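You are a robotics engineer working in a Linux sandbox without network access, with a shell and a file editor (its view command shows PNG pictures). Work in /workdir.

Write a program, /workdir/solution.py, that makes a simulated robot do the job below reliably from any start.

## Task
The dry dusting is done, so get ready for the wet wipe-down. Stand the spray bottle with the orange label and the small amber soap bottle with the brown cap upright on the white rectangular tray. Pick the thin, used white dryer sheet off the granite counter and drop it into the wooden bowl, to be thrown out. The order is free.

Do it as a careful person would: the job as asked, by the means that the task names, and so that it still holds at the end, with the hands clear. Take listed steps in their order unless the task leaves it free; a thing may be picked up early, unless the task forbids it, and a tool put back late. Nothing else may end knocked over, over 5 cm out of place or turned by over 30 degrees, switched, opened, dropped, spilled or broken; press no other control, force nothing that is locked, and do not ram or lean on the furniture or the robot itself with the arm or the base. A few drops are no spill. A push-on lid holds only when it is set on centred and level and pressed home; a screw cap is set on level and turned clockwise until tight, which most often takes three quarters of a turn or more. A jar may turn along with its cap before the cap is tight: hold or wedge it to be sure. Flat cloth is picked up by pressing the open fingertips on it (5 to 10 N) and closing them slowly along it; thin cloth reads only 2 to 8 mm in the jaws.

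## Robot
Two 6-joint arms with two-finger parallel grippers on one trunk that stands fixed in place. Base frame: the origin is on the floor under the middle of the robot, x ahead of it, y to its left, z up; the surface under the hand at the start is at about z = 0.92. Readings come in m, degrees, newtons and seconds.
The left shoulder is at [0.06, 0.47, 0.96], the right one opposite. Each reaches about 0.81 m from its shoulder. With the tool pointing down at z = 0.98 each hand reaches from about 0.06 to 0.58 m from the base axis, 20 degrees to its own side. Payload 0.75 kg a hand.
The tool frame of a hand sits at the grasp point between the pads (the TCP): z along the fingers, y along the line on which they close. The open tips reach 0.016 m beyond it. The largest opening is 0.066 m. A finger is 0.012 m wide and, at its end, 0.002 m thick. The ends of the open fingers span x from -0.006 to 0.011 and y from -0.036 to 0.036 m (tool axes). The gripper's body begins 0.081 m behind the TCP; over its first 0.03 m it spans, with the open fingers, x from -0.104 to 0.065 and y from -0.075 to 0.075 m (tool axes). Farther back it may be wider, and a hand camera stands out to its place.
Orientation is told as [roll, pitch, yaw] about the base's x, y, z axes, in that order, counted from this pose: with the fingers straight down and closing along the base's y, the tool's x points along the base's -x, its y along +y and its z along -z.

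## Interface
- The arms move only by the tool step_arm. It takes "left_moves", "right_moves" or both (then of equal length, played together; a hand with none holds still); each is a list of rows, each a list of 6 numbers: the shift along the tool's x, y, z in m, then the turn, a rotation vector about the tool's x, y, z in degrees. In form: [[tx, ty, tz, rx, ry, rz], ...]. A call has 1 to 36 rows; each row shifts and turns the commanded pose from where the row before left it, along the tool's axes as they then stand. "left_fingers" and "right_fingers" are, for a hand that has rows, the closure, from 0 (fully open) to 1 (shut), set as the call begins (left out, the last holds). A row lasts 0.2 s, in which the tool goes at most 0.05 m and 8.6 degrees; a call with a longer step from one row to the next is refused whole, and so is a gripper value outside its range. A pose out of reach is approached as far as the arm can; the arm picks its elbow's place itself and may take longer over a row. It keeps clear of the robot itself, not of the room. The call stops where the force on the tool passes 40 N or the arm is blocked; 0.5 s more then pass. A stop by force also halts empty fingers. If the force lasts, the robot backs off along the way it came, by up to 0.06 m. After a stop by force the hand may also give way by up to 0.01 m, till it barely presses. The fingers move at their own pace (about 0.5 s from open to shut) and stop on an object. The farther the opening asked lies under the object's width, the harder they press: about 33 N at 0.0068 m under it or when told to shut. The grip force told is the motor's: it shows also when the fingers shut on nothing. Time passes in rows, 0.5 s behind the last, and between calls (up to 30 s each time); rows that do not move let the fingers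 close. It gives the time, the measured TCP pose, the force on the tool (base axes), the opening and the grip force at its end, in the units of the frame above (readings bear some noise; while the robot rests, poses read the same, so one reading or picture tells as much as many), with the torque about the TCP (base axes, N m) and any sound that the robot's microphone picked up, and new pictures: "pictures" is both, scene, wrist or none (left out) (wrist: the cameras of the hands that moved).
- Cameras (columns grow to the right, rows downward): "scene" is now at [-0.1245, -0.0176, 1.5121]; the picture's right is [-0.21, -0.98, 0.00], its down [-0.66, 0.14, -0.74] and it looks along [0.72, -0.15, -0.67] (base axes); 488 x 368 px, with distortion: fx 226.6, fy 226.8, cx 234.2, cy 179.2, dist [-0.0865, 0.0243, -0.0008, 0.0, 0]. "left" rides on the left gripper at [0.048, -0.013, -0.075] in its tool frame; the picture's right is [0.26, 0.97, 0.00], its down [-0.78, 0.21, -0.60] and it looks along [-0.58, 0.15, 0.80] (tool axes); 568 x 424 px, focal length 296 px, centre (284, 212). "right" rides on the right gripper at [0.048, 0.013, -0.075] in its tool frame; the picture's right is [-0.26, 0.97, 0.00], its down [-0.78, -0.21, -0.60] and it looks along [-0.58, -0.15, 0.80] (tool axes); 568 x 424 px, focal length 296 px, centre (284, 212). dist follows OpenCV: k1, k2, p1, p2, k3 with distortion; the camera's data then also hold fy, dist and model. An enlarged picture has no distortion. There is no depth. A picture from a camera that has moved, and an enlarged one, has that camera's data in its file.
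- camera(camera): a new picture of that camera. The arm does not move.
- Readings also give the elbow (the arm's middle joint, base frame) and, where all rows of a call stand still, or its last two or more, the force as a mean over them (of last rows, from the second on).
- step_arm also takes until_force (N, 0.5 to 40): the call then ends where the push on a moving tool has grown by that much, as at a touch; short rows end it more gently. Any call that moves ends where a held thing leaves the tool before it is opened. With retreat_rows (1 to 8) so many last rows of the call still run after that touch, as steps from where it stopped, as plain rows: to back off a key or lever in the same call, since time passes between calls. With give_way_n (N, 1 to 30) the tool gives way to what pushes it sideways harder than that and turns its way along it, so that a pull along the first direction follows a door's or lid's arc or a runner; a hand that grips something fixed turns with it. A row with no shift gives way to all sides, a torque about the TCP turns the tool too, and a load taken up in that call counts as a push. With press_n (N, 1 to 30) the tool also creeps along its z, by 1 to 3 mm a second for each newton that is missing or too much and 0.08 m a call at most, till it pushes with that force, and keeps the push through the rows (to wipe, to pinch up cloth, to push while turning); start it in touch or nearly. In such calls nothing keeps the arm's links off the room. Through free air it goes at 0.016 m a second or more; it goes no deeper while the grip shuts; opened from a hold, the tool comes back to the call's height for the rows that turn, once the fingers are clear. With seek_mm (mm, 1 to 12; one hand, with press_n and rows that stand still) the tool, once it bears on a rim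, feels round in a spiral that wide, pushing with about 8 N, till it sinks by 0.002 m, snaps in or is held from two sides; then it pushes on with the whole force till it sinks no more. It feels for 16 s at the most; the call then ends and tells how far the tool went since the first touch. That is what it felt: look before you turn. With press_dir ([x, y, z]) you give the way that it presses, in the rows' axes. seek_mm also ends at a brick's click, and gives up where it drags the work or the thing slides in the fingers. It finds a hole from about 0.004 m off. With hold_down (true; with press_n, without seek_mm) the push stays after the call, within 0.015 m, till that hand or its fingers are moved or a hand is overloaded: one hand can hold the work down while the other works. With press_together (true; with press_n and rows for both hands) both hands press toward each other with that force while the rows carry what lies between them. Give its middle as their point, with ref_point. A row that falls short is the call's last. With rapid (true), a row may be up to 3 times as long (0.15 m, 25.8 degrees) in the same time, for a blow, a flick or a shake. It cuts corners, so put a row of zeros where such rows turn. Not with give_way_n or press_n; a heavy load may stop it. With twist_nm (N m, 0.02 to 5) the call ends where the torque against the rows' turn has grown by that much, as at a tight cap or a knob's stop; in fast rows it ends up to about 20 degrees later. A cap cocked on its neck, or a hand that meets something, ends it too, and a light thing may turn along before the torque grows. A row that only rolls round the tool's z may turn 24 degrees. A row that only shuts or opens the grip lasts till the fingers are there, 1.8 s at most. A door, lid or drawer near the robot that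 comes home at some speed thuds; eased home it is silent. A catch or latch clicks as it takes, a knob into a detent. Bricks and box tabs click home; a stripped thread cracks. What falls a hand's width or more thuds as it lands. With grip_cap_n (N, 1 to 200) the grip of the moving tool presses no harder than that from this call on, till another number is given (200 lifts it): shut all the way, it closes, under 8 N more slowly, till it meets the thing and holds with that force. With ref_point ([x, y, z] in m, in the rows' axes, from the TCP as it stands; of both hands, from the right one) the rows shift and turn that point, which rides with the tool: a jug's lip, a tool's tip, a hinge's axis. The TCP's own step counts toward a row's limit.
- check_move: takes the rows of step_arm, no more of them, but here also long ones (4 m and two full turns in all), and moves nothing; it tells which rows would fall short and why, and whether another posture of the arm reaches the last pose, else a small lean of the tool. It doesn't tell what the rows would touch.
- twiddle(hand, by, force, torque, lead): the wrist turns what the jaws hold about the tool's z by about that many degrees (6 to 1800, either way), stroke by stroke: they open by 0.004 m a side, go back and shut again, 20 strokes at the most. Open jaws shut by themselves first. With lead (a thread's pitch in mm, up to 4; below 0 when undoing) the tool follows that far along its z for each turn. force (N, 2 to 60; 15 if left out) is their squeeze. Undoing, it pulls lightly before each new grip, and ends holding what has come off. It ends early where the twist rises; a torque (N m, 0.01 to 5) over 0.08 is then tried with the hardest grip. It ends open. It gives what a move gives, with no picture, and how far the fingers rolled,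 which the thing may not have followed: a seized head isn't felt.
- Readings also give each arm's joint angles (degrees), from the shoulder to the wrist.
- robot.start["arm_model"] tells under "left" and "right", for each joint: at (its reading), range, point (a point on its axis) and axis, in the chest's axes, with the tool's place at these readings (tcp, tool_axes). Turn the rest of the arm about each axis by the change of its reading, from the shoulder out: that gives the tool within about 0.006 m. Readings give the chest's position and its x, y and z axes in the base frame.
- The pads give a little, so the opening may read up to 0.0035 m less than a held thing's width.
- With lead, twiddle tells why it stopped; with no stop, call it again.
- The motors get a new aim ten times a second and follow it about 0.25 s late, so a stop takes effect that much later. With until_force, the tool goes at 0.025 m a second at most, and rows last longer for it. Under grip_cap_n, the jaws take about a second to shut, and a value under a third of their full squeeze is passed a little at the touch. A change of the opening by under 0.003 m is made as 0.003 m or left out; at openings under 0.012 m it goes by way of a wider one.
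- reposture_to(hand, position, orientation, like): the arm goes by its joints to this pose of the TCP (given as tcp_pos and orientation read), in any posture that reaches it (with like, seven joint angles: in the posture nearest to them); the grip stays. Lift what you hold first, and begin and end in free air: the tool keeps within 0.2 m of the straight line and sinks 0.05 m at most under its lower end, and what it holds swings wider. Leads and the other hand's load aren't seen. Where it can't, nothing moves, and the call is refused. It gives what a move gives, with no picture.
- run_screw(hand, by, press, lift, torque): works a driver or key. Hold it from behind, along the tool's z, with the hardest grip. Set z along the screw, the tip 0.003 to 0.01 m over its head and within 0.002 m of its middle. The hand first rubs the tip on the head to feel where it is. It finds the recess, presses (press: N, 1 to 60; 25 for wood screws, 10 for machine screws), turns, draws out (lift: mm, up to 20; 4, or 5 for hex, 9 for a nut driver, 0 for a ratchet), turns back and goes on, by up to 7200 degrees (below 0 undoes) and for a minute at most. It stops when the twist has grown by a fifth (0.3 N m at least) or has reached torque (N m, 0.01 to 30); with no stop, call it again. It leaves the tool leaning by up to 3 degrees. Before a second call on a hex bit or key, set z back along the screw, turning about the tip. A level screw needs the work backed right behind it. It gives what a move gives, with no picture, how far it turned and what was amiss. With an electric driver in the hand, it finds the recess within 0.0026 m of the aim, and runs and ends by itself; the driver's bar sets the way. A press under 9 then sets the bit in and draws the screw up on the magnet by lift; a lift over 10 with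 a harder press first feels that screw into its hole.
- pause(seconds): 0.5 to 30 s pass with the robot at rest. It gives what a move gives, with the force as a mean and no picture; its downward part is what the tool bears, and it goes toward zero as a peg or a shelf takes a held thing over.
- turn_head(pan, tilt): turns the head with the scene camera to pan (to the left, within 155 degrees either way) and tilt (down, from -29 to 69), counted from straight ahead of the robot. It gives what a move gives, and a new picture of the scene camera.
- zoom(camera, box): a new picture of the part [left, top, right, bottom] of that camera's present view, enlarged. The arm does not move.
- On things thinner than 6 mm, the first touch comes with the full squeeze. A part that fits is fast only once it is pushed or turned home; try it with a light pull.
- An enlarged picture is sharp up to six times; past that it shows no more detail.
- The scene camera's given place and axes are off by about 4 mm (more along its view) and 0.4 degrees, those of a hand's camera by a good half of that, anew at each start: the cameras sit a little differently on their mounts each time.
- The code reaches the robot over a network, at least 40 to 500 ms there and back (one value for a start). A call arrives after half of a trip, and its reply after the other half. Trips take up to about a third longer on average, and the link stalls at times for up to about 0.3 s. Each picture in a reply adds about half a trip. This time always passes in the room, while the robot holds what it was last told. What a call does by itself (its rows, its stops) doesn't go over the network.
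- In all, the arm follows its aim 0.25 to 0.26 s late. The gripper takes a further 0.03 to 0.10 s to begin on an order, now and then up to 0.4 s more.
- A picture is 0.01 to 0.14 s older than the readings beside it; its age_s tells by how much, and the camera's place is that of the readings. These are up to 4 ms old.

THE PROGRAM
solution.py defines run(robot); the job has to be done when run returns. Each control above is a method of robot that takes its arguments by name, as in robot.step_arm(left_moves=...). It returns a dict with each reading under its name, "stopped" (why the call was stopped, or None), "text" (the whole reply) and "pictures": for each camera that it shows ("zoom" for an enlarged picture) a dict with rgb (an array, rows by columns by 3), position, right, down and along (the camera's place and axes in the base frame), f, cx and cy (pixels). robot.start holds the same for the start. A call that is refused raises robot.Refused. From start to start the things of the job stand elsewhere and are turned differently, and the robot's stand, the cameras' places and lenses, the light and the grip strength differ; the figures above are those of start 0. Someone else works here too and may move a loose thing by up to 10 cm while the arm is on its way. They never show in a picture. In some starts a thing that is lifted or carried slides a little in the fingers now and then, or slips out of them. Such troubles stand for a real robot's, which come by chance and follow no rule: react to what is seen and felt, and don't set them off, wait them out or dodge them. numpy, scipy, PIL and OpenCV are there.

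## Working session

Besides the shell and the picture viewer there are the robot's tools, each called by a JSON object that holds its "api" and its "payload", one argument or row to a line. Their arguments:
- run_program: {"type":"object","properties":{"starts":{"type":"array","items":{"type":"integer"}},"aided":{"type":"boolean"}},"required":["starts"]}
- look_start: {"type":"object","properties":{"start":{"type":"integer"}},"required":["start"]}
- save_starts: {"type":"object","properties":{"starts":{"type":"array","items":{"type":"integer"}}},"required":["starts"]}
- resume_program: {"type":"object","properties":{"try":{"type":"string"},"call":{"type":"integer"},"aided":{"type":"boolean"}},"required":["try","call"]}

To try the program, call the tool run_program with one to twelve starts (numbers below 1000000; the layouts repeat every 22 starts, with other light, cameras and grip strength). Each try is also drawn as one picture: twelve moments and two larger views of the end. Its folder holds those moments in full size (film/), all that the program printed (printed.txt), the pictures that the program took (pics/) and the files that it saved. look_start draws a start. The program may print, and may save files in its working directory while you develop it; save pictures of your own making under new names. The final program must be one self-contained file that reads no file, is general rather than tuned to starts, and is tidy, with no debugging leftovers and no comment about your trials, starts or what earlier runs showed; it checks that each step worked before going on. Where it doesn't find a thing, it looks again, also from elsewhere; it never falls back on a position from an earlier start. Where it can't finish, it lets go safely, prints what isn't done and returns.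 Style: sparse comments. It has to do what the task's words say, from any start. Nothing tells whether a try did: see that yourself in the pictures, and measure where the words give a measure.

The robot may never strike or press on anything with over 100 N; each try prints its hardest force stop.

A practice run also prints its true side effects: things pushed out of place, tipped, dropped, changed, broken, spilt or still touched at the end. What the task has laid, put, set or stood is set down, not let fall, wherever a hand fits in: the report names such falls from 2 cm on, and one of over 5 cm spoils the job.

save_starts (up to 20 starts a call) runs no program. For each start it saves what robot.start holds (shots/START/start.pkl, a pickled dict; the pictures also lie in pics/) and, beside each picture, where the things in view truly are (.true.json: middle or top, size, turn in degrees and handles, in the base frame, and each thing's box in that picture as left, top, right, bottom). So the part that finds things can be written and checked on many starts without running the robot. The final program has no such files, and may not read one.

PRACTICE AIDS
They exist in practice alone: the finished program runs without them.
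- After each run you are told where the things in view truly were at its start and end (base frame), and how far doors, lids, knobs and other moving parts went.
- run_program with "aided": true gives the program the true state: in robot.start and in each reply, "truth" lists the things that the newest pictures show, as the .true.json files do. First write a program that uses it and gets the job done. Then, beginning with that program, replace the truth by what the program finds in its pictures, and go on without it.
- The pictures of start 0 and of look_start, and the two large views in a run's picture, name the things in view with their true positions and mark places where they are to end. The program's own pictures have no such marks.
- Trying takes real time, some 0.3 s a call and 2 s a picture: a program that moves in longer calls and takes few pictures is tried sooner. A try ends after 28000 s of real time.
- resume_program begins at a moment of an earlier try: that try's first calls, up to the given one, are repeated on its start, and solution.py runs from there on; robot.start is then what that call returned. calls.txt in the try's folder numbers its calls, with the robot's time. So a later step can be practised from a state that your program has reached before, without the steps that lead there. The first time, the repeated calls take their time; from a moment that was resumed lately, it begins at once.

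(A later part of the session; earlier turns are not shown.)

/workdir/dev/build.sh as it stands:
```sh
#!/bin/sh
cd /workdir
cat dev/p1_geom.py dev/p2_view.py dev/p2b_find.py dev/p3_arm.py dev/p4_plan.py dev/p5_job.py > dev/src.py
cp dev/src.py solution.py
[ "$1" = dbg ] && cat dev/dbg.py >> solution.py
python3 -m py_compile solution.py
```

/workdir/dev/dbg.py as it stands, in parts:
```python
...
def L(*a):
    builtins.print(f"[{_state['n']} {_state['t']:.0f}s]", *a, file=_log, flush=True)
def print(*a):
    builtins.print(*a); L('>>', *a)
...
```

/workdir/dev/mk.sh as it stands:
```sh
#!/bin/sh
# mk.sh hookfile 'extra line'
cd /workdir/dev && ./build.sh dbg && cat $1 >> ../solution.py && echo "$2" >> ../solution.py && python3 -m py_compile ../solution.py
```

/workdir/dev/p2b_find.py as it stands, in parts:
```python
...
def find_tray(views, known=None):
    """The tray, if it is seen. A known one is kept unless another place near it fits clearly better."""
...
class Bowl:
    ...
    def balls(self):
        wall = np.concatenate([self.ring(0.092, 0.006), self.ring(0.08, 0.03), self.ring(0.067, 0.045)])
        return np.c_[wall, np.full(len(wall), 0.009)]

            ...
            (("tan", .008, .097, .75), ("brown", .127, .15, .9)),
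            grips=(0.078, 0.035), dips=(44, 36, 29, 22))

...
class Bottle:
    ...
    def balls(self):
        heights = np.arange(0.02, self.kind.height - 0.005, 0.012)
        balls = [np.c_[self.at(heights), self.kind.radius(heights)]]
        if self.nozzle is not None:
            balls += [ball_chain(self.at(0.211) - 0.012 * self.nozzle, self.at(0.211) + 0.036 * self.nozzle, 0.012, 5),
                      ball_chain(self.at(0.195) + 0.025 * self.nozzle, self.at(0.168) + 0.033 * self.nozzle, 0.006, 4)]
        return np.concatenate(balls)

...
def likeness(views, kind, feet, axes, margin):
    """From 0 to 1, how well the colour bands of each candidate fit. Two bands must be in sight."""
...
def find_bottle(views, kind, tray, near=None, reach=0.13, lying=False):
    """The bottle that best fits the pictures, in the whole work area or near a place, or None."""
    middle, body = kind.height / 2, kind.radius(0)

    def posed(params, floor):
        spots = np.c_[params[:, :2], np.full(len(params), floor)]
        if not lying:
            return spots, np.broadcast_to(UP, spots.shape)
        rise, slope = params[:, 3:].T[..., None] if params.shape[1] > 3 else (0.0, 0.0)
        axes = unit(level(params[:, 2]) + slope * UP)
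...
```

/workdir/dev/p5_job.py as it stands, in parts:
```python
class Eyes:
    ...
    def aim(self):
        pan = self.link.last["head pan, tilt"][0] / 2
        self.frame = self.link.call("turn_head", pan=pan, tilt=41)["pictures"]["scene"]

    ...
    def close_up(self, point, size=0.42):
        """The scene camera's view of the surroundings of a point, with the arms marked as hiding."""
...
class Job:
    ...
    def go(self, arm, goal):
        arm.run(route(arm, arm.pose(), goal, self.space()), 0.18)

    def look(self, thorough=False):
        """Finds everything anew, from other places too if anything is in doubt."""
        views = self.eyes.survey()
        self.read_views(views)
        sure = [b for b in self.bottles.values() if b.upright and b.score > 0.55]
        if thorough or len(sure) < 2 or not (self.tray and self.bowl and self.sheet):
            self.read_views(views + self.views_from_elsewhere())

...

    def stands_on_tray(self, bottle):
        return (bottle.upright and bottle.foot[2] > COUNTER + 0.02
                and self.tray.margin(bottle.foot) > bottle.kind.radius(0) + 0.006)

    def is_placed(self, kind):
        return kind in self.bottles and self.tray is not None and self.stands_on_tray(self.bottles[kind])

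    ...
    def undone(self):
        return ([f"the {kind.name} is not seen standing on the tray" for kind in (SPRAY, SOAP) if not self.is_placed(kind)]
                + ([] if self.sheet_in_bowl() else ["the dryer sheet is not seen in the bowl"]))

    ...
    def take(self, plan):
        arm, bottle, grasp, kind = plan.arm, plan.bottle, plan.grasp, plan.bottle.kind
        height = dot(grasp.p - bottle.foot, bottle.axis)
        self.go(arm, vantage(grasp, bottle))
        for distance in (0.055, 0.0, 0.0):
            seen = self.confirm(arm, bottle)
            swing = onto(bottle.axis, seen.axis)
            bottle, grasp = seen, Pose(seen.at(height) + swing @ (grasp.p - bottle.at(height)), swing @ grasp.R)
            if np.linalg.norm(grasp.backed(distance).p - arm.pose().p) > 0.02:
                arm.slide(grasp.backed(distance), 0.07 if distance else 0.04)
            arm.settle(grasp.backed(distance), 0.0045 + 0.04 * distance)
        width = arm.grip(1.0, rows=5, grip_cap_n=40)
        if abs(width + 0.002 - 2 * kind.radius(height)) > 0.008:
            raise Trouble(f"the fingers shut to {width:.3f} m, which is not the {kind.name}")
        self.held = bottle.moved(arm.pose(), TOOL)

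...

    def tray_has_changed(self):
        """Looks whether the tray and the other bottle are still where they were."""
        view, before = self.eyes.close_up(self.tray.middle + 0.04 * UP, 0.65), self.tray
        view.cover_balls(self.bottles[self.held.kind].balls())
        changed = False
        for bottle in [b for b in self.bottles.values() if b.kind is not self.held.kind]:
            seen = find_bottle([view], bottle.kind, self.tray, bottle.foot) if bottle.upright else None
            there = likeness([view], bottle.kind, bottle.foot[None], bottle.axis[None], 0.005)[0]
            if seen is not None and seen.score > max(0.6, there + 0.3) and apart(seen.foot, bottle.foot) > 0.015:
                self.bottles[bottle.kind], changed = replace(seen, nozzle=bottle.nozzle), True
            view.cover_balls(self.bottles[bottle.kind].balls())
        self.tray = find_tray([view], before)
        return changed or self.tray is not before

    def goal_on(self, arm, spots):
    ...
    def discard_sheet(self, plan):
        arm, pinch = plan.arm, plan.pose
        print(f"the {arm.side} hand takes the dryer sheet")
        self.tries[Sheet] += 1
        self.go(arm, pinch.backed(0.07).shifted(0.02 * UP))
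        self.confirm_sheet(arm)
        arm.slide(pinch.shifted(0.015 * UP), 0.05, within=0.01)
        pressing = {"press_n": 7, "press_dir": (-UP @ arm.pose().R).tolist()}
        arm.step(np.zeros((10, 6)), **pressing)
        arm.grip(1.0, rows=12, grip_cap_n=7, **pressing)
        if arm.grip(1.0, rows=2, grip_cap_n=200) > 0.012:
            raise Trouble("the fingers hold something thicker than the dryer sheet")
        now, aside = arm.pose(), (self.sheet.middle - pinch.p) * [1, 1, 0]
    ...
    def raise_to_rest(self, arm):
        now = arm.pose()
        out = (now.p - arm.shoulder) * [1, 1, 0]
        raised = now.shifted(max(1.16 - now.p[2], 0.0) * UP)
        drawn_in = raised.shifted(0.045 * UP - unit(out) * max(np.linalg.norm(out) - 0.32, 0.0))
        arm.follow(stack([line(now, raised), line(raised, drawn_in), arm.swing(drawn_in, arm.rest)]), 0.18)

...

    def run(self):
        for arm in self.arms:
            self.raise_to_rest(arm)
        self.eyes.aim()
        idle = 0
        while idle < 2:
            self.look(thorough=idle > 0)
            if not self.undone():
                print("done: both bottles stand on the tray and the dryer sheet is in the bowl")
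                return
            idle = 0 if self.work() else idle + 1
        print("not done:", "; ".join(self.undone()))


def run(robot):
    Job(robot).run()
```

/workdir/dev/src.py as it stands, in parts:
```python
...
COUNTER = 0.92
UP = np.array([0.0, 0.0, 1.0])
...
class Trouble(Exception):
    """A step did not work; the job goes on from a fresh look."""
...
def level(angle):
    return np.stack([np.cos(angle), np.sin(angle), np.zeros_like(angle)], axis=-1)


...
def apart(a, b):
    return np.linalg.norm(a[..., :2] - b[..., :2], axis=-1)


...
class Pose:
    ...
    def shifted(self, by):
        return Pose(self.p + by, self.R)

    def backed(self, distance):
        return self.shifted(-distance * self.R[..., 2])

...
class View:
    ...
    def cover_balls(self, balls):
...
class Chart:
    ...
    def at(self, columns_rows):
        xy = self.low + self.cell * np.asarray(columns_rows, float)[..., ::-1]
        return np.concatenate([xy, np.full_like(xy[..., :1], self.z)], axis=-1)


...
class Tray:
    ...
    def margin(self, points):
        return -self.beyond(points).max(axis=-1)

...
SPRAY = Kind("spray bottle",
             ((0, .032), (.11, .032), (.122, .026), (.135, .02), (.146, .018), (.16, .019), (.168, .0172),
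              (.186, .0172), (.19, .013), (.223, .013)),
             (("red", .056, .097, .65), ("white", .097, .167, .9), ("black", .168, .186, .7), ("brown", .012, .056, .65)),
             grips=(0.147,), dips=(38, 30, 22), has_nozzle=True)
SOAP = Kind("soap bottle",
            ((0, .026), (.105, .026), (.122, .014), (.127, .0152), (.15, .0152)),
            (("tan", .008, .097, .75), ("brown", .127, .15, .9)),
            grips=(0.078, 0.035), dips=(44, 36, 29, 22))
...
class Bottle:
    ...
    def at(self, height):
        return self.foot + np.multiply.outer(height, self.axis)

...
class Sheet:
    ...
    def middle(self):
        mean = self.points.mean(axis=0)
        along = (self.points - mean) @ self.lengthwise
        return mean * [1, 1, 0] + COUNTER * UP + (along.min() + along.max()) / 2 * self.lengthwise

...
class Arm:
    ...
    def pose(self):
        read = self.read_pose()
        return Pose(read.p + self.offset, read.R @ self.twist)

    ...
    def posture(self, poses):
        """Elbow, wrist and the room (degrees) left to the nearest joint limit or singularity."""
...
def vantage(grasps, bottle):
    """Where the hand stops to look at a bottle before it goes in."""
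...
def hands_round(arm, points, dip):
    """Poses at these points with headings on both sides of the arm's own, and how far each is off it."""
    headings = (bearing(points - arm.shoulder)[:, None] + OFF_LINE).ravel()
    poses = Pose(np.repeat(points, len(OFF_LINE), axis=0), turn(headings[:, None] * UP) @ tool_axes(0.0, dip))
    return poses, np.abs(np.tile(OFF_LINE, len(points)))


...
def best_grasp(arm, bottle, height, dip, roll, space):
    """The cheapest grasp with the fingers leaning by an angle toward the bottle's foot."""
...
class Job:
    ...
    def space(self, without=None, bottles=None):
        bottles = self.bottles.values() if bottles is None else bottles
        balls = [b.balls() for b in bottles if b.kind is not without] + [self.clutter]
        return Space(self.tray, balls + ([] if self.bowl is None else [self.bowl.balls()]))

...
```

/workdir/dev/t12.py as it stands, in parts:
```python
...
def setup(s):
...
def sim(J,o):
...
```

```bash
cd /workdir/dev; ./build.sh; cat > t33.py <<'E'
from lib import *
from t12 import setup, sim
import time
dice=np.random.default_rng(int(sys.argv[1])); bad=0; n=0
for rep in range(int(sys.argv[2])):
  for s in range(22):
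    for _ in range(50):
        J=setup(s); what=dice.choice(['spray','soap','soap','tray','bowl','sheet']); d=level(np.array(dice.uniform(0,7)))*dice.uniform(.05,.1)
        if what=='spray': J.bottles[SPRAY].foot=J.bottles[SPRAY].foot+d
        if what=='soap': J.bottles[SOAP].foot=J.bottles[SOAP].foot+d
        if what=='tray': J.tray.middle=J.tray.middle+d
        if what=='bowl': J.bowl.middle=J.bowl.middle+d
        if what=='sheet': J.sheet.points=J.sheet.points+d
        a,b=J.bottles[SPRAY].foot,J.bottles[SOAP].foot
        ok=apart(a,b)>.07 and J.tray.margin(a)<-.036 and J.tray.margin(b)<-.03 and apart(a,J.bowl.middle)>.13 and apart(b,J.bowl.middle)>.125 and J.tray.margin(J.bowl.middle)<-.1
        ok=ok and apart(J.sheet.points,a).min()>.035 and apart(J.sheet.points,b).min()>.03 and apart(J.sheet.points,J.bowl.middle).min()>.08 and J.tray.margin(J.sheet.points).max()<0
        ok=ok and all(apart(J.clutter,q).min()>r for q,r in((a,.05),(b,.045),(J.bowl.middle,.105))) and min(a[0],b[0],J.bowl.middle[0]-.03)>.27
        if ok: break
    o=sim(J,f'{s} {what} {d[:2].round(2)} soap{b[:2].round(2)} bowl{J.bowl.middle[:2].round(2)}:'); n+=1
    if 'NONE' in o or 'TROUBLE' in o or o.count('|')>3: bad+=1; print(o,flush=True)
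print(bad,'of',n)
E
export OMP_NUM_THREADS=1; time python3 t33.py 1 5
```

```text
18 soap [0.09 0.01] soap[ 0.75 -0.15] bowl[0.39 0.28]: | spra r c20.1 dip38 h37>16 [-0.055  0.   ] up0.00 NONE | l dip68 al0.7 [-0. -0.] bowl dip88 z0.954 1.0s
1 of 110
real	2m58.837s
user	2m55.089s
sys	0m1.443s
```

```bash
cd /workdir/dev; cat > t34.py <<'E'
from lib import *
from t12 import setup, sim
J=setup(18); print(J.tray.middle,J.bottles[SOAP].foot,J.bottles[SPRAY].foot)
J.bottles[SOAP].foot=np.array([.75,-.15,.92]); b=J.bottles[SOAP]; del J.bottles[SPRAY]
a=J.arms[1]; print(a.upper,a.fore,a.hand,a.shoulder)
for dip in (44,36,29,22,14,8):
    print(dip,[round(best_grasp(a,b,.078,np.radians(dip),0,J.space(SOAP))[0],2) for a in J.arms], [a.posture(hands_round(a,b.at(.078)[None],np.radians(dip))[0])[2].max().round(1) for a in J.arms])
print([ (s,setup(s).bottles[SOAP].foot[:2]) for s in range(22)])
E
python3 t34.py
```

```text
[ 0.47  -0.35   0.959] [ 0.663 -0.164  0.92 ] [ 0.39 -0.22  0.92]
0.3058675039947853 0.2999757490198166 0.1997081370400315 [ 0.0599 -0.47    0.9599]
44 [np.float64(inf), np.float64(inf)] [np.float64(-14.0), np.float64(-14.0)]
36 [np.float64(inf), np.float64(inf)] [np.float64(-14.0), np.float64(-14.0)]
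29 [np.float64(inf), np.float64(inf)] [np.float64(-14.0), np.float64(-0.2)]
22 [np.float64(inf), np.float64(inf)] [np.float64(-14.0), np.float64(11.9)]
14 [np.float64(inf), np.float64(1.19)] [np.float64(-14.0), np.float64(11.2)]
8 [np.float64(inf), np.float64(inf)] [np.float64(-14.0), np.float64(11.5)]
[(0, array([ 0.553, -0.05 ])), (1, array([0.418, 0.035])), (2, array([ 0.557, -0.078])), (3, array([0.483, 0.194])), (4, array([0.608, 0.024])), (5, array([0.579, 0.21 ])), (6, array([ 0.648, -0.088])), (7, array([0.425, 0.036])), (8, array([0.521, 0.055])), (9, array([ 0.663, -0.193])), (10, array([0.498, 0.196])), (11, array([0.577, 0.04 ])), (12, array([0.537, 0.097])), (13, array([0.549, 0.113])), (14, array([0.543, 0.04 ])), (15, array([0.531, 0.058])), (16, array([ 0.636, -0.149])), (17, array([ 0.642, -0.094])), (18, array([ 0.663, -0.164])), (19, array([0.516, 0.095])), (20, array([0.49 , 0.065])), (21, array([ 0.539, -0.058]))]
```

```bash
cd /workdir/dev; python3 - <<'E'
def sub(f,a,b):
    s=open(f).read(); assert s.count(a)==1,(f,a,s.count(a)); open(f,'w').write(s.replace(a,b))
sub('p2b_find.py','dips=(44, 36, 29, 22))','dips=(44, 36, 29, 22, 14))')
sub('p5_job.py','''    def tray_has_changed(self):
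        """Looks whether the tray and the other bottle are still where they were."""
        view, before = self.eyes.close_up(self.tray.middle + 0.04 * UP, 0.65), self.tray
        view.cover_balls(self.bottles[self.held.kind].balls())
        changed = False
        for bottle in [b for b in self.bottles.values() if b.kind is not self.held.kind]:
            seen = find_bottle([view], bottle.kind, self.tray, bottle.foot) if bottle.upright else None
            there = likeness([view], bottle.kind, bottle.foot[None], bottle.axis[None], 0.005)[0]
            if seen is not None and seen.score > max(0.6, there + 0.3) and apart(seen.foot, bottle.foot) > 0.015:
                self.bottles[bottle.kind], changed = replace(seen, nozzle=bottle.nozzle), True
            view.cover_balls(self.bottles[bottle.kind].balls())
        self.tray = find_tray([view], before)
        return changed or self.tray is not before
''','''    def tray_has_changed(self):
        """Looks whether the tray and the other bottle are still where they were."""
        view, before = self.eyes.close_up(self.tray.middle + 0.04 * UP, 0.65), self.tray
        moved = self.bottles_have_moved(view, self.held.kind)
        self.tray = find_tray([view], before)
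        return moved or self.tray is not before
''')
sub('p5_job.py','''    def stands_on_tray(self, bottle):
''','''    def bottles_have_moved(self, view, without=None):
        """Follows up bottles that are clearly seen at another place, and marks all as hiding in the view."""
        moved = False
        for bottle in sorted(self.bottles.values(), key=lambda b: b.kind is not without):
            if bottle.upright and bottle.kind is not without:
                seen = find_bottle([view], bottle.kind, self.tray, bottle.foot)
                there = likeness([view], bottle.kind, bottle.foot[None], bottle.axis[None], 0.005)[0]
                if seen is not None and seen.score > max(0.6, there + 0.3) and apart(seen.foot, bottle.foot) > 0.015:
                    self.bottles[bottle.kind], moved = replace(seen, nozzle=bottle.nozzle), True
            view.cover_balls(self.bottles[bottle.kind].balls())
        return moved

    def approach(self, arm, pose, without=None):
        """Goes to where the hand waits before it goes in; the bottles around must have kept their places."""
        self.go(arm, pose)
        if self.bottles_have_moved(self.eyes.close_up(pose.p * [1, 1, 0] + (COUNTER + 0.08) * UP, 0.65), without):
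            raise Trouble("a bottle nearby is not where it was")

    def stands_on_tray(self, bottle):
''')
sub('p5_job.py','self.go(arm, vantage(grasp, bottle))','self.approach(arm, vantage(grasp, bottle), kind)')
sub('p5_job.py','self.go(arm, pinch.backed(0.07).shifted(0.02 * UP))','self.approach(arm, pinch.backed(0.07).shifted(0.02 * UP))')
s=open('p5_job.py').read()
a=s.index('    def run(self):')
s=s[:a]+'''    def run(self):
        for arm in self.arms:
            self.raise_to_rest(arm)
        self.eyes.aim()
        idle = 0
        while idle < 2:
            self.look(thorough=idle > 0)
            if not self.undone():
                return
            idle = 0 if self.work() else idle + 1


def run(robot):
    job = Job(robot)
    try:
        job.run()
    except Trouble as trouble:
        print(trouble)
    if job.undone():
        print("not done:", "; ".join(job.undone()))
    else:
        print("done: both bottles stand on the tray and the dryer sheet is in the bowl")
'''
open('p5_job.py','w').write(s)
E
cat > stale.py <<'E'

# ---- practice: work from beliefs that are off by 5-10 cm, each once
_work = Job.work
_steps = []
def _free(J):
    a, b = J.bottles[SPRAY], J.bottles[SOAP]
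    off = [q for q in (a, b) if q.foot[2] < COUNTER + 0.02]
    ok = apart(a.foot, b.foot) > .07 and all(J.tray.margin(q.foot) < -.036 and apart(q.foot, J.bowl.middle) > .13 and apart(J.sheet.points, q.foot).min() > .03 for q in off)
    ok = ok and J.tray.margin(J.bowl.middle) < -.1 and apart(J.sheet.points, J.bowl.middle).min() > .08 and J.tray.margin(J.sheet.points).max() < 0
    return ok and min(a.foot[0], b.foot[0], J.bowl.middle[0] - .03, J.sheet.middle[0], J.tray.middle[0] - .08) > .28 and apart(J.clutter, J.bowl.middle).min() > .1
def _shift(J, what, d):
    if what in (SPRAY, SOAP): J.bottles[what] = replace(J.bottles[what], foot=J.bottles[what].foot + d)
    if what == 'tray':
        J.tray = replace(J.tray, middle=J.tray.middle + d)
        for k, q in J.bottles.items():
            if q.foot[2] > COUNTER + 0.02: J.bottles[k] = replace(q, foot=q.foot + d)
    if what == 'bowl': J.bowl = replace(J.bowl, middle=J.bowl.middle + d)
    if what == 'sheet': J.sheet = replace(J.sheet, points=J.sheet.points + d)
def work(self):
    dice = np.random.default_rng(int(self.link.robot.start['pictures']['scene']['rgb'].sum()) + len(_steps))
    waiting = [k for k in (SPRAY, SOAP) if not self.is_placed(k)]
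    order = ([waiting[dice.integers(len(waiting))], 'tray'] if len(waiting) == 2 else [waiting[0], 'tray'] if waiting else ['sheet', 'bowl'])
    n = sum(s == len(waiting) for s in _steps); _steps.append(len(waiting))
    if n < 2:
        for _ in range(60):
            d = level(np.array(dice.uniform(0, 7))) * dice.uniform(.04, .1); _shift(self, order[n], d)
            if _free(self): L('>> STALE', getattr(order[n], 'name', order[n]), d); break
            _shift(self, order[n], -d)
    return _work(self)
Job.work = work
E
./mk.sh stale.py ""
```

```text
(no output)
```

{"api": "run_program", "payload": {
  "starts": [53,54,55,56],
  "aided": true
}}

```text
start 53: the program ran to its end; ended at 197 s after 166 calls; force stops 0; side effects: none; picture: runs/013_start53/film.png
truly, at the start (base frame, m): surface spray bottle middle [0.39, -0.22, 1.011], turned 180.0 degrees; decor riser top [0.47, -0.35, 0.959], turned 0.0 degrees; soap bottle middle [0.663, -0.193, 0.99], turned -56.0 degrees; used dryer sheet middle [0.421, -0.054, 0.925], its own corners [[0.389, -0.168, 0.933], [0.48, -0.151, 0.92], [0.442, 0.027, 0.955], [0.461, 0.018, 0.932]], 62% lying open; wooden bowl middle [0.439, 0.259, 0.946], turned -24.0 degrees; surface spray head middle [0.396, -0.22, 1.039], turned 180.0 degrees; surface spray nozzle middle [0.431, -0.22, 1.131], turned to -0.0 degrees (shut -90.0, open 0.0); decor riser middle [0.47, -0.35, 0.94], turned 0.0 degrees; window spray nozzle middle [0.596, 0.214, 1.166], turned to -0.0 degrees (shut -90.0, open 0.0); window spray trigger middle [0.611, 0.215, 1.137], turned to -0.0 degrees (shut 0.0, open 17.0); flip lid middle [0.663, -0.193, 1.067], turned to -0.0 degrees (shut 0.0, open 150.0); cap middle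 [0.663, -0.193, 1.055], turned -56.0 degrees; window spray head middle [0.64, 0.217, 1.061], turned 4.0 degrees
truly, at the end (base frame, m): surface spray bottle middle [0.414, -0.353, 1.051], turned 159.0 degrees; soap bottle middle [0.525, -0.352, 1.03], turned -75.0 degrees; used dryer sheet middle [0.439, 0.269, 0.944], its own corners [[0.43, 0.185, 0.954], [0.508, 0.224, 0.954], [0.454, 0.304, 0.979], [0.471, 0.295, 0.963]], 38% lying open; wooden bowl middle [0.439, 0.259, 0.946], turned -24.0 degrees; surface spray head middle [0.419, -0.355, 1.079], turned 159.0 degrees; surface spray trigger middle [0.44, -0.363, 1.143], turned to -0.0 degrees (shut 0.0, open 17.0); flip lid middle [0.524, -0.353, 1.107], turned to -0.0 degrees (shut 0.0, open 150.0); cap middle [0.525, -0.352, 1.095], turned -75.0 degrees; decor riser middle [0.47, -0.35, 0.94], turned 0.0 degrees; window spray nozzle middle [0.596, 0.214, 1.166], turned to -0.0 degrees (shut -90.0, open 0.0)
truly, parts that move: surface spray nozzle turns from -90 (shut) to 0 (open) degrees: -0 at the start, -0 to -0 on the way, -0 at the end; window spray nozzle turns from -90 (shut) to 0 (open) degrees: -0 at the start, -0 to -0 on the way, -0 at the end; window spray trigger turns from 0 (shut) to 17 (open) degrees: -0 at the start, -0 to -0 on the way, -0 at the end; flip lid turns from 0 (shut) to 150 (open) degrees: -0 at the start, -0 to -0 on the way, -0 at the end; surface spray trigger turns from 0 (shut) to 17 (open) degrees: -0 at the start, -0 to -0 on the way, -0 at the end; box flap turns from 0 (shut) to 170 (open) degrees: -0 at the start, -0 to -0 on the way, -0 at the end; degreaser spray trigger turns from 0 (shut) to 17 (open) degrees: -0 at the start, -0 to -0 on the way, -0 at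 the end
the right hand takes the soap bottle
a bottle nearby is not where it was
the right hand takes the soap bottle
the right hand takes the spray bottle
the spray bottle is not where it was
the right hand takes the spray bottle
a bottle nearby is not where it was
the right hand takes the spray bottle
the left hand takes the dryer sheet
the dryer sheet is not where it was
the left hand takes the dryer sheet
done: both bottles stand on the tray and the dryer sheet is in the bowl

start 54: the program ran to its end; ended at 186 s after 143 calls; force stops 0; side effects: none; picture: runs/013_start54/film.png
truly, at the start (base frame, m): surface spray bottle middle [0.34, 0.03, 1.011], turned 180.0 degrees; decor riser top [0.42, -0.1, 0.959], turned 0.0 degrees; soap bottle middle [0.498, 0.196, 0.99], turned 123.0 degrees; used dryer sheet middle [0.371, 0.196, 0.925], its own corners [[0.339, 0.082, 0.933], [0.43, 0.099, 0.92], [0.392, 0.277, 0.955], [0.411, 0.268, 0.932]], 62% lying open; wooden bowl middle [0.386, 0.454, 0.946], turned 66.0 degrees; surface spray head middle [0.346, 0.03, 1.039], turned 180.0 degrees; flip lid middle [0.498, 0.196, 1.067], turned to -0.0 degrees (shut 0.0, open 150.0); cap middle [0.498, 0.196, 1.055], turned 123.0 degrees; countertop bin middle [0.565, -0.405, 0.995], turned 0.0 degrees; decor riser middle [0.42, -0.1, 0.94], turned 0.0 degrees; window spray bottle middle [0.598, 0.468, 1.032], turned 4.0 degrees; microfibre rag middle [0.664, 0.217, 0.927], its own corners [[0.737, 0.249, 0.933], [0.722, 0.274, 0.928], [0.729, 0.274, 0.923], [0.728, 0.261, 0.935]], 26% lying open
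truly, at the end (base frame, m): surface spray bottle middle [0.473, -0.104, 1.051], turned -178.0 degrees; decor riser top [0.42, -0.1, 0.959], turned 0.0 degrees; soap bottle middle [0.365, -0.102, 1.03], turned 108.0 degrees; used dryer sheet middle [0.383, 0.455, 0.939], its own corners [[0.389, 0.378, 0.957], [0.428, 0.411, 0.984], [0.385, 0.502, 0.962], [0.405, 0.504, 0.94]], 33% lying open; wooden bowl middle [0.386, 0.454, 0.946], turned 66.0 degrees; window spray nozzle middle [0.546, 0.464, 1.166], turned to -0.0 degrees (shut -90.0, open 0.0); window spray trigger middle [0.561, 0.465, 1.137], turned to -0.0 degrees (shut 0.0, open 17.0); window spray head middle [0.59, 0.467, 1.061], turned 4.0 degrees; flip lid middle [0.365, -0.102, 1.107], turned to -0.0 degrees (shut 0.0, open 150.0); cap middle [0.365, -0.102, 1.095], turned 108.0 degrees; countertop bin middle [0.565, -0.405, 0.995], turned 0.0 degrees; window spray bottle middle [0.598, 0.468, 1.032], turned 4.0 degrees; surface spray head middle [0.479, -0.104, 1.079], turned -178.0 degrees; degreaser spray trigger middle [0.669, 0.437, 1.139], turned to -0.0 degrees (shut 0.0, open 17.0); degreaser spray head middle [0.674, 0.458, 1.058], turned 76.0 degrees
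truly, parts that move: flip lid turns from 0 (shut) to 150 (open) degrees: -0 at the start, -0 to -0 on the way, -0 at the end; window spray trigger turns from 0 (shut) to 17 (open) degrees: -0 at the start, -0 to -0 on the way, -0 at the end; degreaser spray trigger turns from 0 (shut) to 17 (open) degrees: -0 at the start, -0 to -0 on the way, -0 at the end; window spray nozzle turns from -90 (shut) to 0 (open) degrees: -0 at the start, -0 to -0 on the way, -0 at the end; degreaser spray nozzle turns from -90 (shut) to 0 (open) degrees: -90 at the start, -90 to -90 on the way, -90 at the end; surface spray nozzle turns from -90 (shut) to 0 (open) degrees: -0 at the start, -0 to -0 on the way, -0 at the end; surface spray trigger turns from 0 (shut) to 17 (open) degrees: -0 at the start, -0 to -0 on the way, -0 at the end; box flap turns from 0 (shut) to 170 (open) degrees: -0 at the start, -0 to -0 on the way, -0 at the end
the right hand takes the spray bottle
the left hand takes the soap bottle
the soap bottle is not where it was
the left hand takes the soap bottle
the left hand takes the dryer sheet
the dryer sheet is not where it was
the left hand takes the dryer sheet
done: both bottles stand on the tray and the dryer sheet is in the bowl

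start 55: the program ran to its end; ended at 202 s after 167 calls; force stops 0; side effects: none; picture: runs/013_start55/film.png
truly, at the start (base frame, m): surface spray bottle middle [0.34, 0.03, 1.011], turned 180.0 degrees; decor riser top [0.42, -0.1, 0.959], turned 0.0 degrees; soap bottle middle [0.577, 0.04, 0.99], turned 154.0 degrees; used dryer sheet middle [0.371, 0.196, 0.925], its own corners [[0.339, 0.082, 0.933], [0.43, 0.099, 0.92], [0.392, 0.277, 0.955], [0.411, 0.268, 0.932]], 62% lying open; wooden bowl middle [0.399, 0.47, 0.946], turned -173.0 degrees; surface spray head middle [0.346, 0.03, 1.039], turned 180.0 degrees; countertop bin middle [0.565, -0.405, 0.995], turned 0.0 degrees; flip lid middle [0.577, 0.04, 1.067], turned to -0.0 degrees (shut 0.0, open 150.0); cap middle [0.577, 0.04, 1.055], turned 154.0 degrees; decor riser middle [0.42, -0.1, 0.94], turned 0.0 degrees; window spray bottle middle [0.598, 0.468, 1.032], turned 4.0 degrees
truly, at the end (base frame, m): surface spray bottle middle [0.473, -0.099, 1.051], turned 170.0 degrees; decor riser top [0.42, -0.1, 0.959], turned 0.0 degrees; soap bottle middle [0.369, -0.104, 1.03], turned 135.0 degrees; used dryer sheet middle [0.395, 0.46, 0.942], its own corners [[0.379, 0.387, 0.977], [0.444, 0.405, 0.958], [0.419, 0.501, 0.96], [0.447, 0.49, 0.946]], 39% lying open; wooden bowl middle [0.399, 0.47, 0.946], turned -173.0 degrees; window spray nozzle middle [0.546, 0.464, 1.166], turned to -0.0 degrees (shut -90.0, open 0.0); window spray trigger middle [0.561, 0.465, 1.137], turned to -0.0 degrees (shut 0.0, open 17.0); window spray head middle [0.59, 0.467, 1.061], turned 4.0 degrees; flip lid middle [0.369, -0.104, 1.107], turned to -0.0 degrees (shut 0.0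, open 150.0); cap middle [0.369, -0.104, 1.095], turned 135.0 degrees; countertop bin middle [0.565, -0.405, 0.995], turned 0.0 degrees; window spray bottle middle [0.598, 0.468, 1.032], turned 4.0 degrees; degreaser spray trigger middle [0.669, 0.437, 1.139], turned to -0.0 degrees (shut 0.0, open 17.0); degreaser spray head middle [0.674, 0.458, 1.058], turned 76.0 degrees; surface spray head middle [0.479, -0.1, 1.079], turned 170.0 degrees
truly, parts that move: flip lid turns from 0 (shut) to 150 (open) degrees: -0 at the start, -0 to -0 on the way, -0 at the end; window spray nozzle turns from -90 (shut) to 0 (open) degrees: -0 at the start, -0 to -0 on the way, -0 at the end; window spray trigger turns from 0 (shut) to 17 (open) degrees: -0 at the start, -0 to -0 on the way, -0 at the end; degreaser spray trigger turns from 0 (shut) to 17 (open) degrees: -0 at the start, -0 to -0 on the way, -0 at the end; degreaser spray nozzle turns from -90 (shut) to 0 (open) degrees: -90 at the start, -90 to -90 on the way, -90 at the end; surface spray nozzle turns from -90 (shut) to 0 (open) degrees: -0 at the start, -0 to -0 on the way, -0 at the end; surface spray trigger turns from 0 (shut) to 17 (open) degrees: -0 at the start, -0 to -0 on the way, -0 at the end; box flap turns from 0 (shut) to 170 (open) degrees: -0 at the start, -0 to -0 on the way, -0 at the end
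the right hand takes the spray bottle
the spray bottle is not where it was
the right hand takes the spray bottle
the left hand takes the soap bottle
the soap bottle is not where it was
the left hand takes the soap bottle
a bottle nearby is not where it was
the left hand takes the soap bottle
the left hand takes the dryer sheet
the dryer sheet is not where it was
the left hand takes the dryer sheet
done: both bottles stand on the tray and the dryer sheet is in the bowl

start 56: the program ran to its end; ended at 194 s after 166 calls; force stops 0; side effects: none; picture: runs/013_start56/film.png
truly, at the start (base frame, m): surface spray bottle middle [0.39, 0.03, 1.011], turned 180.0 degrees; decor riser top [0.47, -0.1, 0.959], turned 0.0 degrees; soap bottle middle [0.537, 0.097, 0.99], turned -18.0 degrees; used dryer sheet middle [0.421, 0.196, 0.925], its own corners [[0.389, 0.082, 0.933], [0.48, 0.099, 0.92], [0.442, 0.277, 0.955], [0.461, 0.268, 0.932]], 62% lying open; wooden bowl middle [0.468, 0.453, 0.946], turned -86.0 degrees; surface spray head middle [0.396, 0.03, 1.039], turned 180.0 degrees; flip lid middle [0.537, 0.097, 1.067], turned to -0.0 degrees (shut 0.0, open 150.0); cap middle [0.537, 0.097, 1.055], turned -18.0 degrees; countertop bin middle [0.615, -0.405, 0.995], turned 0.0 degrees; decor riser middle [0.47, -0.1, 0.94], turned 0.0 degrees
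truly, at the end (base frame, m): surface spray bottle middle [0.524, -0.1, 1.051], turned 163.0 degrees; decor riser top [0.47, -0.1, 0.959], turned 0.0 degrees; soap bottle middle [0.415, -0.101, 1.03], turned -35.0 degrees; used dryer sheet middle [0.461, 0.448, 0.94], its own corners [[0.51, 0.383, 0.957], [0.516, 0.409, 0.983], [0.45, 0.487, 0.962], [0.465, 0.499, 0.945]], 31% lying open; wooden bowl middle [0.468, 0.453, 0.946], turned -86.0 degrees; window spray nozzle middle [0.596, 0.464, 1.166], turned to -0.0 degrees (shut -90.0, open 0.0); window spray trigger middle [0.611, 0.465, 1.137], turned to -0.0 degrees (shut 0.0, open 17.0); window spray head middle [0.64, 0.467, 1.061], turned 4.0 degrees; flip lid middle [0.415, -0.101, 1.107], turned to -0.0 degrees (shut 0.0, open 150.0); cap middle [0.415, -0.101, 1.095], turned -35.0 degrees
truly, parts that move: flip lid turns from 0 (shut) to 150 (open) degrees: -0 at the start, -0 to -0 on the way, -0 at the end; window spray trigger turns from 0 (shut) to 17 (open) degrees: -0 at the start, -0 to -0 on the way, -0 at the end; window spray nozzle turns from -90 (shut) to 0 (open) degrees: -0 at the start, -0 to -0 on the way, -0 at the end; surface spray nozzle turns from -90 (shut) to 0 (open) degrees: -0 at the start, -0 to -0 on the way, -0 at the end; surface spray trigger turns from 0 (shut) to 17 (open) degrees: -0 at the start, -0 to -0 on the way, -0 at the end; box flap turns from 0 (shut) to 170 (open) degrees: -0 at the start, -0 to -0 on the way, -0 at the end; degreaser spray trigger turns from 0 (shut) to 17 (open) degrees: -0 at the start, -0 to -0 on the way, -0 at the end; refill spray trigger turns from 0 (shut) to 17 (open) degrees: -0 at the start, -0 to -0 on the way, -0 at the end
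the right hand takes the spray bottle
the spray bottle is not where it was
the right hand takes the spray bottle
the left hand takes the soap bottle
the soap bottle is not where it was
the left hand takes the soap bottle
a bottle nearby is not where it was
the left hand takes the soap bottle
the left hand takes the dryer sheet
the dryer sheet is not where it was
the left hand takes the dryer sheet
done: both bottles stand on the tray and the dryer sheet is in the bowl
```

```bash
cd /workdir/dev; python3 sum.py '013*'; grep -h -E 'STALE|find_bowl' ../runs/013_start5[34]/log.txt | cut -c1-150
```

```text
013_start53 
   !11 STALE spray bottle [0.0425 0.0279 0.    ] 
   !13 a bottle nearby is not where it was 
   !22 STALE tray [ 0.0368 -0.074   0.    ] 
   soap@33 h80 a44 > h81 a44 s1.02 z23 t0 TRAYCHANGED@37 > h81 a44 s1.03 z18 t2 > h80 a41 s1.09 z0 t1 
   !61 STALE spray bottle [0.0778 0.0005 0.    ] 
   !65 the spray bottle is not where it was 
   !74 STALE tray [ 0.0656 -0.0361  0.    ] 
   !76 a bottle nearby is not where it was 
   spray@97 h148 a38 > h148 a38 s0.81 z24 t3 > h147 a38 s0.89 z35 t1 > h148 a37 s0.84 z0 t1 
   !123 STALE sheet [0.0768 0.0451 0.    ] 
   !127 the dryer sheet is not where it was 
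   !136 STALE bowl [-0.0564  0.0707  0.    ] 
   pinch@144 w 0.002 25.4 
   ~145 w 0.002 25.6  ['left hand out of reach, approached as far as the arm can: row 12 (row 12: the arm is stretched; short by 0.01 m and 0.0 degrees)'] | end 00000001, 1.0)
013_start54 
   !11 STALE soap bottle [0.0517 0.0293 0.    ] 
   spray@24 h148 a38 > h150 a38 s0.82 z19 t2 TRAYCHANGED@28 > h150 a38 s0.83 z14 t2 > h149 a38 s0.82 z0 t0 
   !49 STALE soap bottle [0.0659 0.0314 0.    ] 
   !53 the soap bottle is not where it was 
   !62 STALE tray [0.0828 0.0357 0.    ] 
   soap@74 h77 a44 > h78 a44 s0.98 z24 t3 TRAYCHANGED@79 > h79 a44 s0.96 z49 t2 > h79 a41 s1.02 z-0 t1 
   !100 STALE sheet [ 0.0571 -0.0789  0.    ] 
   !104 the dryer sheet is not where it was 
   !113 STALE bowl [0.0351 0.0757 0.    ] 
   pinch@121 w 0.0023 10.7 | end 0.010035, 1.0)
013_start55 
   !11 STALE spray bottle [0.0732 0.0184 0.    ] 
   !15 the spray bottle is not where it was 
   !24 STALE tray [ 0.0945 -0.0021  0.    ] 
   spray@37 h147 a38 > h147 a39 s0.78 z17 t0 TRAYCHANGED@41 > h148 a40 s0.89 z15 t2 > h148 a41 s0.85 z-0 t1 
   !62 STALE soap bottle [0.0963 0.0145 0.    ] 
   !66 the soap bottle is not where it was 
   !75 STALE tray [-0.0317 -0.0734  0.    ] 
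   !77 a bottle nearby is not where it was 
   soap@97 h79 a44 > h78 a43 s0.89 z25 t1 > h79 a44 s0.90 z32 t2 > h78 a44 s0.90 z1 t2 
   !123 STALE sheet [ 0.014  -0.0579  0.    ] 
   !127 the dryer sheet is not where it was 
   !136 STALE bowl [ 0.011  -0.0773  0.    ] 
   pinch@145 w 0.002 33.0 | end 0.007254, 1.0)
013_start56 
   !11 STALE spray bottle [0.0462 0.0178 0.    ] 
   !15 the spray bottle is not where it was 
   !24 STALE tray [ 0.0252 -0.0702  0.    ] 
   spray@36 h147 a38 > h147 a39 s0.81 z21 t0 TRAYCHANGED@40 > h148 a40 s0.96 z28 t0 > h148 a40 s0.92 z1 t0 
   !61 STALE soap bottle [-0.0095 -0.0688  0.    ] 
   !65 the soap bottle is not where it was 
   !74 STALE tray [-0.024  -0.0768  0.    ] 
   !76 a bottle nearby is not where it was 
   soap@96 h78 a44 > h79 a44 s1.03 z25 t3 > h78 a44 s0.99 z56 t3 > h77 a43 s1.00 z1 t1 
   !123 STALE sheet [-0.0174 -0.0509  0.    ] 
   !127 the dryer sheet is not where it was 
   !136 STALE bowl [-0.0614 -0.0291  0.    ] 
   pinch@144 w 0.0022 10.4 | end  0.00846, 1.0)
[11 8s]   find_bowl Bowl(middle=array([0.439, 0.257, 0.972]), score=1.0)
[11 8s] >> STALE spray bottle [0.0425 0.0279 0.    ]
[22 23s]   find_bowl Bowl(middle=array([0.439, 0.257, 0.972]), score=1.0)
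[22 23s] >> STALE tray [ 0.0368 -0.074   0.    ]
[61 66s]   find_bowl Bowl(middle=array([0.439, 0.257, 0.972]), score=1.0)
[61 66s] >> STALE spray bottle [0.0778 0.0005 0.    ]
[74 77s]   find_bowl Bowl(middle=array([0.44 , 0.258, 0.972]), score=1.0)
[74 77s] >> STALE tray [ 0.0656 -0.0361  0.    ]
[85 87s]   find_bowl Bowl(middle=array([0.44 , 0.258, 0.972]), score=1.0)
[123 126s]   find_bowl Bowl(middle=array([0.439, 0.257, 0.972]), score=1.0)
[123 126s] >> STALE sheet [0.0768 0.0451 0.    ]
[136 143s]   find_bowl Bowl(middle=array([0.439, 0.257, 0.972]), score=1.0)
[136 143s] >> STALE bowl [-0.0564  0.0707  0.    ]
[149 177s]   find_bowl Bowl(middle=array([0.4396, 0.2567, 0.972 ]), score=0.875)
[152 180s]   find_bowl Bowl(middle=array([0.4386, 0.2567, 0.972 ]), score=0.8893163800239563)
[166 196s]   find_bowl Bowl(middle=array([0.439, 0.257, 0.972]), score=0.8496515154838562)
[11 8s]   find_bowl Bowl(middle=array([0.386, 0.456, 0.972]), score=1.0)
[11 8s] >> STALE soap bottle [0.0517 0.0293 0.    ]
[49 53s]   find_bowl Bowl(middle=array([0.386, 0.456, 0.972]), score=1.0)
[49 53s] >> STALE soap bottle [0.0659 0.0314 0.    ]
[62 67s]   find_bowl Bowl(middle=array([0.386, 0.456, 0.972]), score=1.0)
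[62 67s] >> STALE tray [0.0828 0.0357 0.    ]
[100 113s]   find_bowl Bowl(middle=array([0.386, 0.456, 0.972]), score=1.0)
[100 113s] >> STALE sheet [ 0.0571 -0.0789  0.    ]
[113 129s]   find_bowl Bowl(middle=array([0.386, 0.456, 0.972]), score=1.0)
[113 129s] >> STALE bowl [0.0351 0.0757 0.    ]
[126 165s]   find_bowl Bowl(middle=array([0.3861, 0.4557, 0.972 ]), score=1.0)
[129 169s]   find_bowl Bowl(middle=array([0.3861, 0.4557, 0.972 ]), score=0.8500000238418579)
[143 184s]   find_bowl Bowl(middle=array([0.386, 0.456, 0.972]), score=0.875)
```

View /workdir/runs/013_start55/film.png

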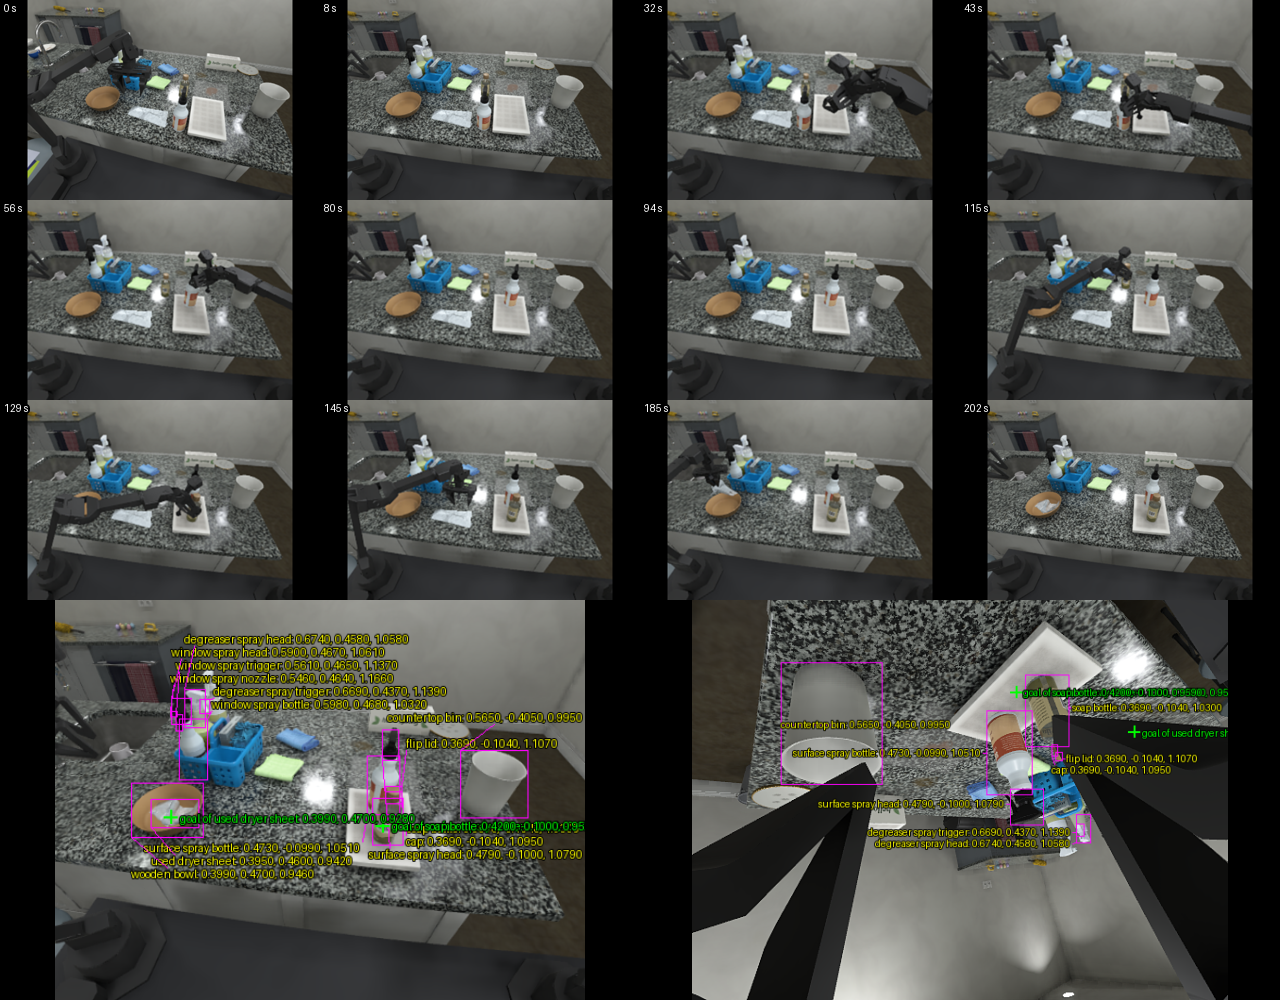

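```bash
cd /workdir; dev/build.sh; python3 -m pyflakes solution.py 2>&1 | head; python3 - <<'E'
import ast,re
src=open('/workdir/solution.py').read(); t=ast.parse(src)
names=set()
for n in ast.walk(t):
    if isinstance(n,(ast.FunctionDef,ast.ClassDef)): names.add(n.name)
    if isinstance(n,ast.Name) and isinstance(n.ctx,ast.Store): names.add(n.id)
    if isinstance(n,ast.alias): names.add(n.asname or n.name)
    if isinstance(n,ast.Attribute) and isinstance(n.ctx,ast.Store): names.add(n.attr)
    if isinstance(n,ast.arg): names.add(n.arg)
for k in sorted(names):
    if len(re.findall(r'\b'+re.escape(k)+r'\b',src))<2: print('once:',k)
print(max(map(len,src.split('\n'))), sum(len(l)>120 for l in src.split('\n')), len(src.split('\n')))
for c in ('red','brown','tan','black','dark','white','bright','pale','tray','glare','granite','floor'): print(c, src.count('"%s"'%c), end='; ')
E
grep -n '#' solution.py; awk 'length>120{print FILENAME": "FNR": "length}' dev/p*.py
```

```text
python3.13: No module named pyflakes
once: __getitem__
127 12 1588
red 2; brown 4; tan 2; black 2; dark 2; white 3; bright 2; pale 3; tray 3; glare 3; granite 2; floor 2; 267:# One open finger's outline in the tool's axes: lower edge, tip, upper edge.
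1320:    # The bottles
1476:    # The sheet
1527:    # The whole job
dev/p2_view.py: 152: 122
dev/p2b_find.py: 28: 121
dev/p2b_find.py: 34: 122
dev/p2b_find.py: 36: 127
dev/p2b_find.py: 171: 122
dev/p2b_find.py: 318: 127
dev/p4_plan.py: 52: 127
dev/p4_plan.py: 281: 124
dev/p5_job.py: 195: 123
dev/p5_job.py: 204: 123
dev/p5_job.py: 214: 123
dev/p5_job.py: 244: 123
```

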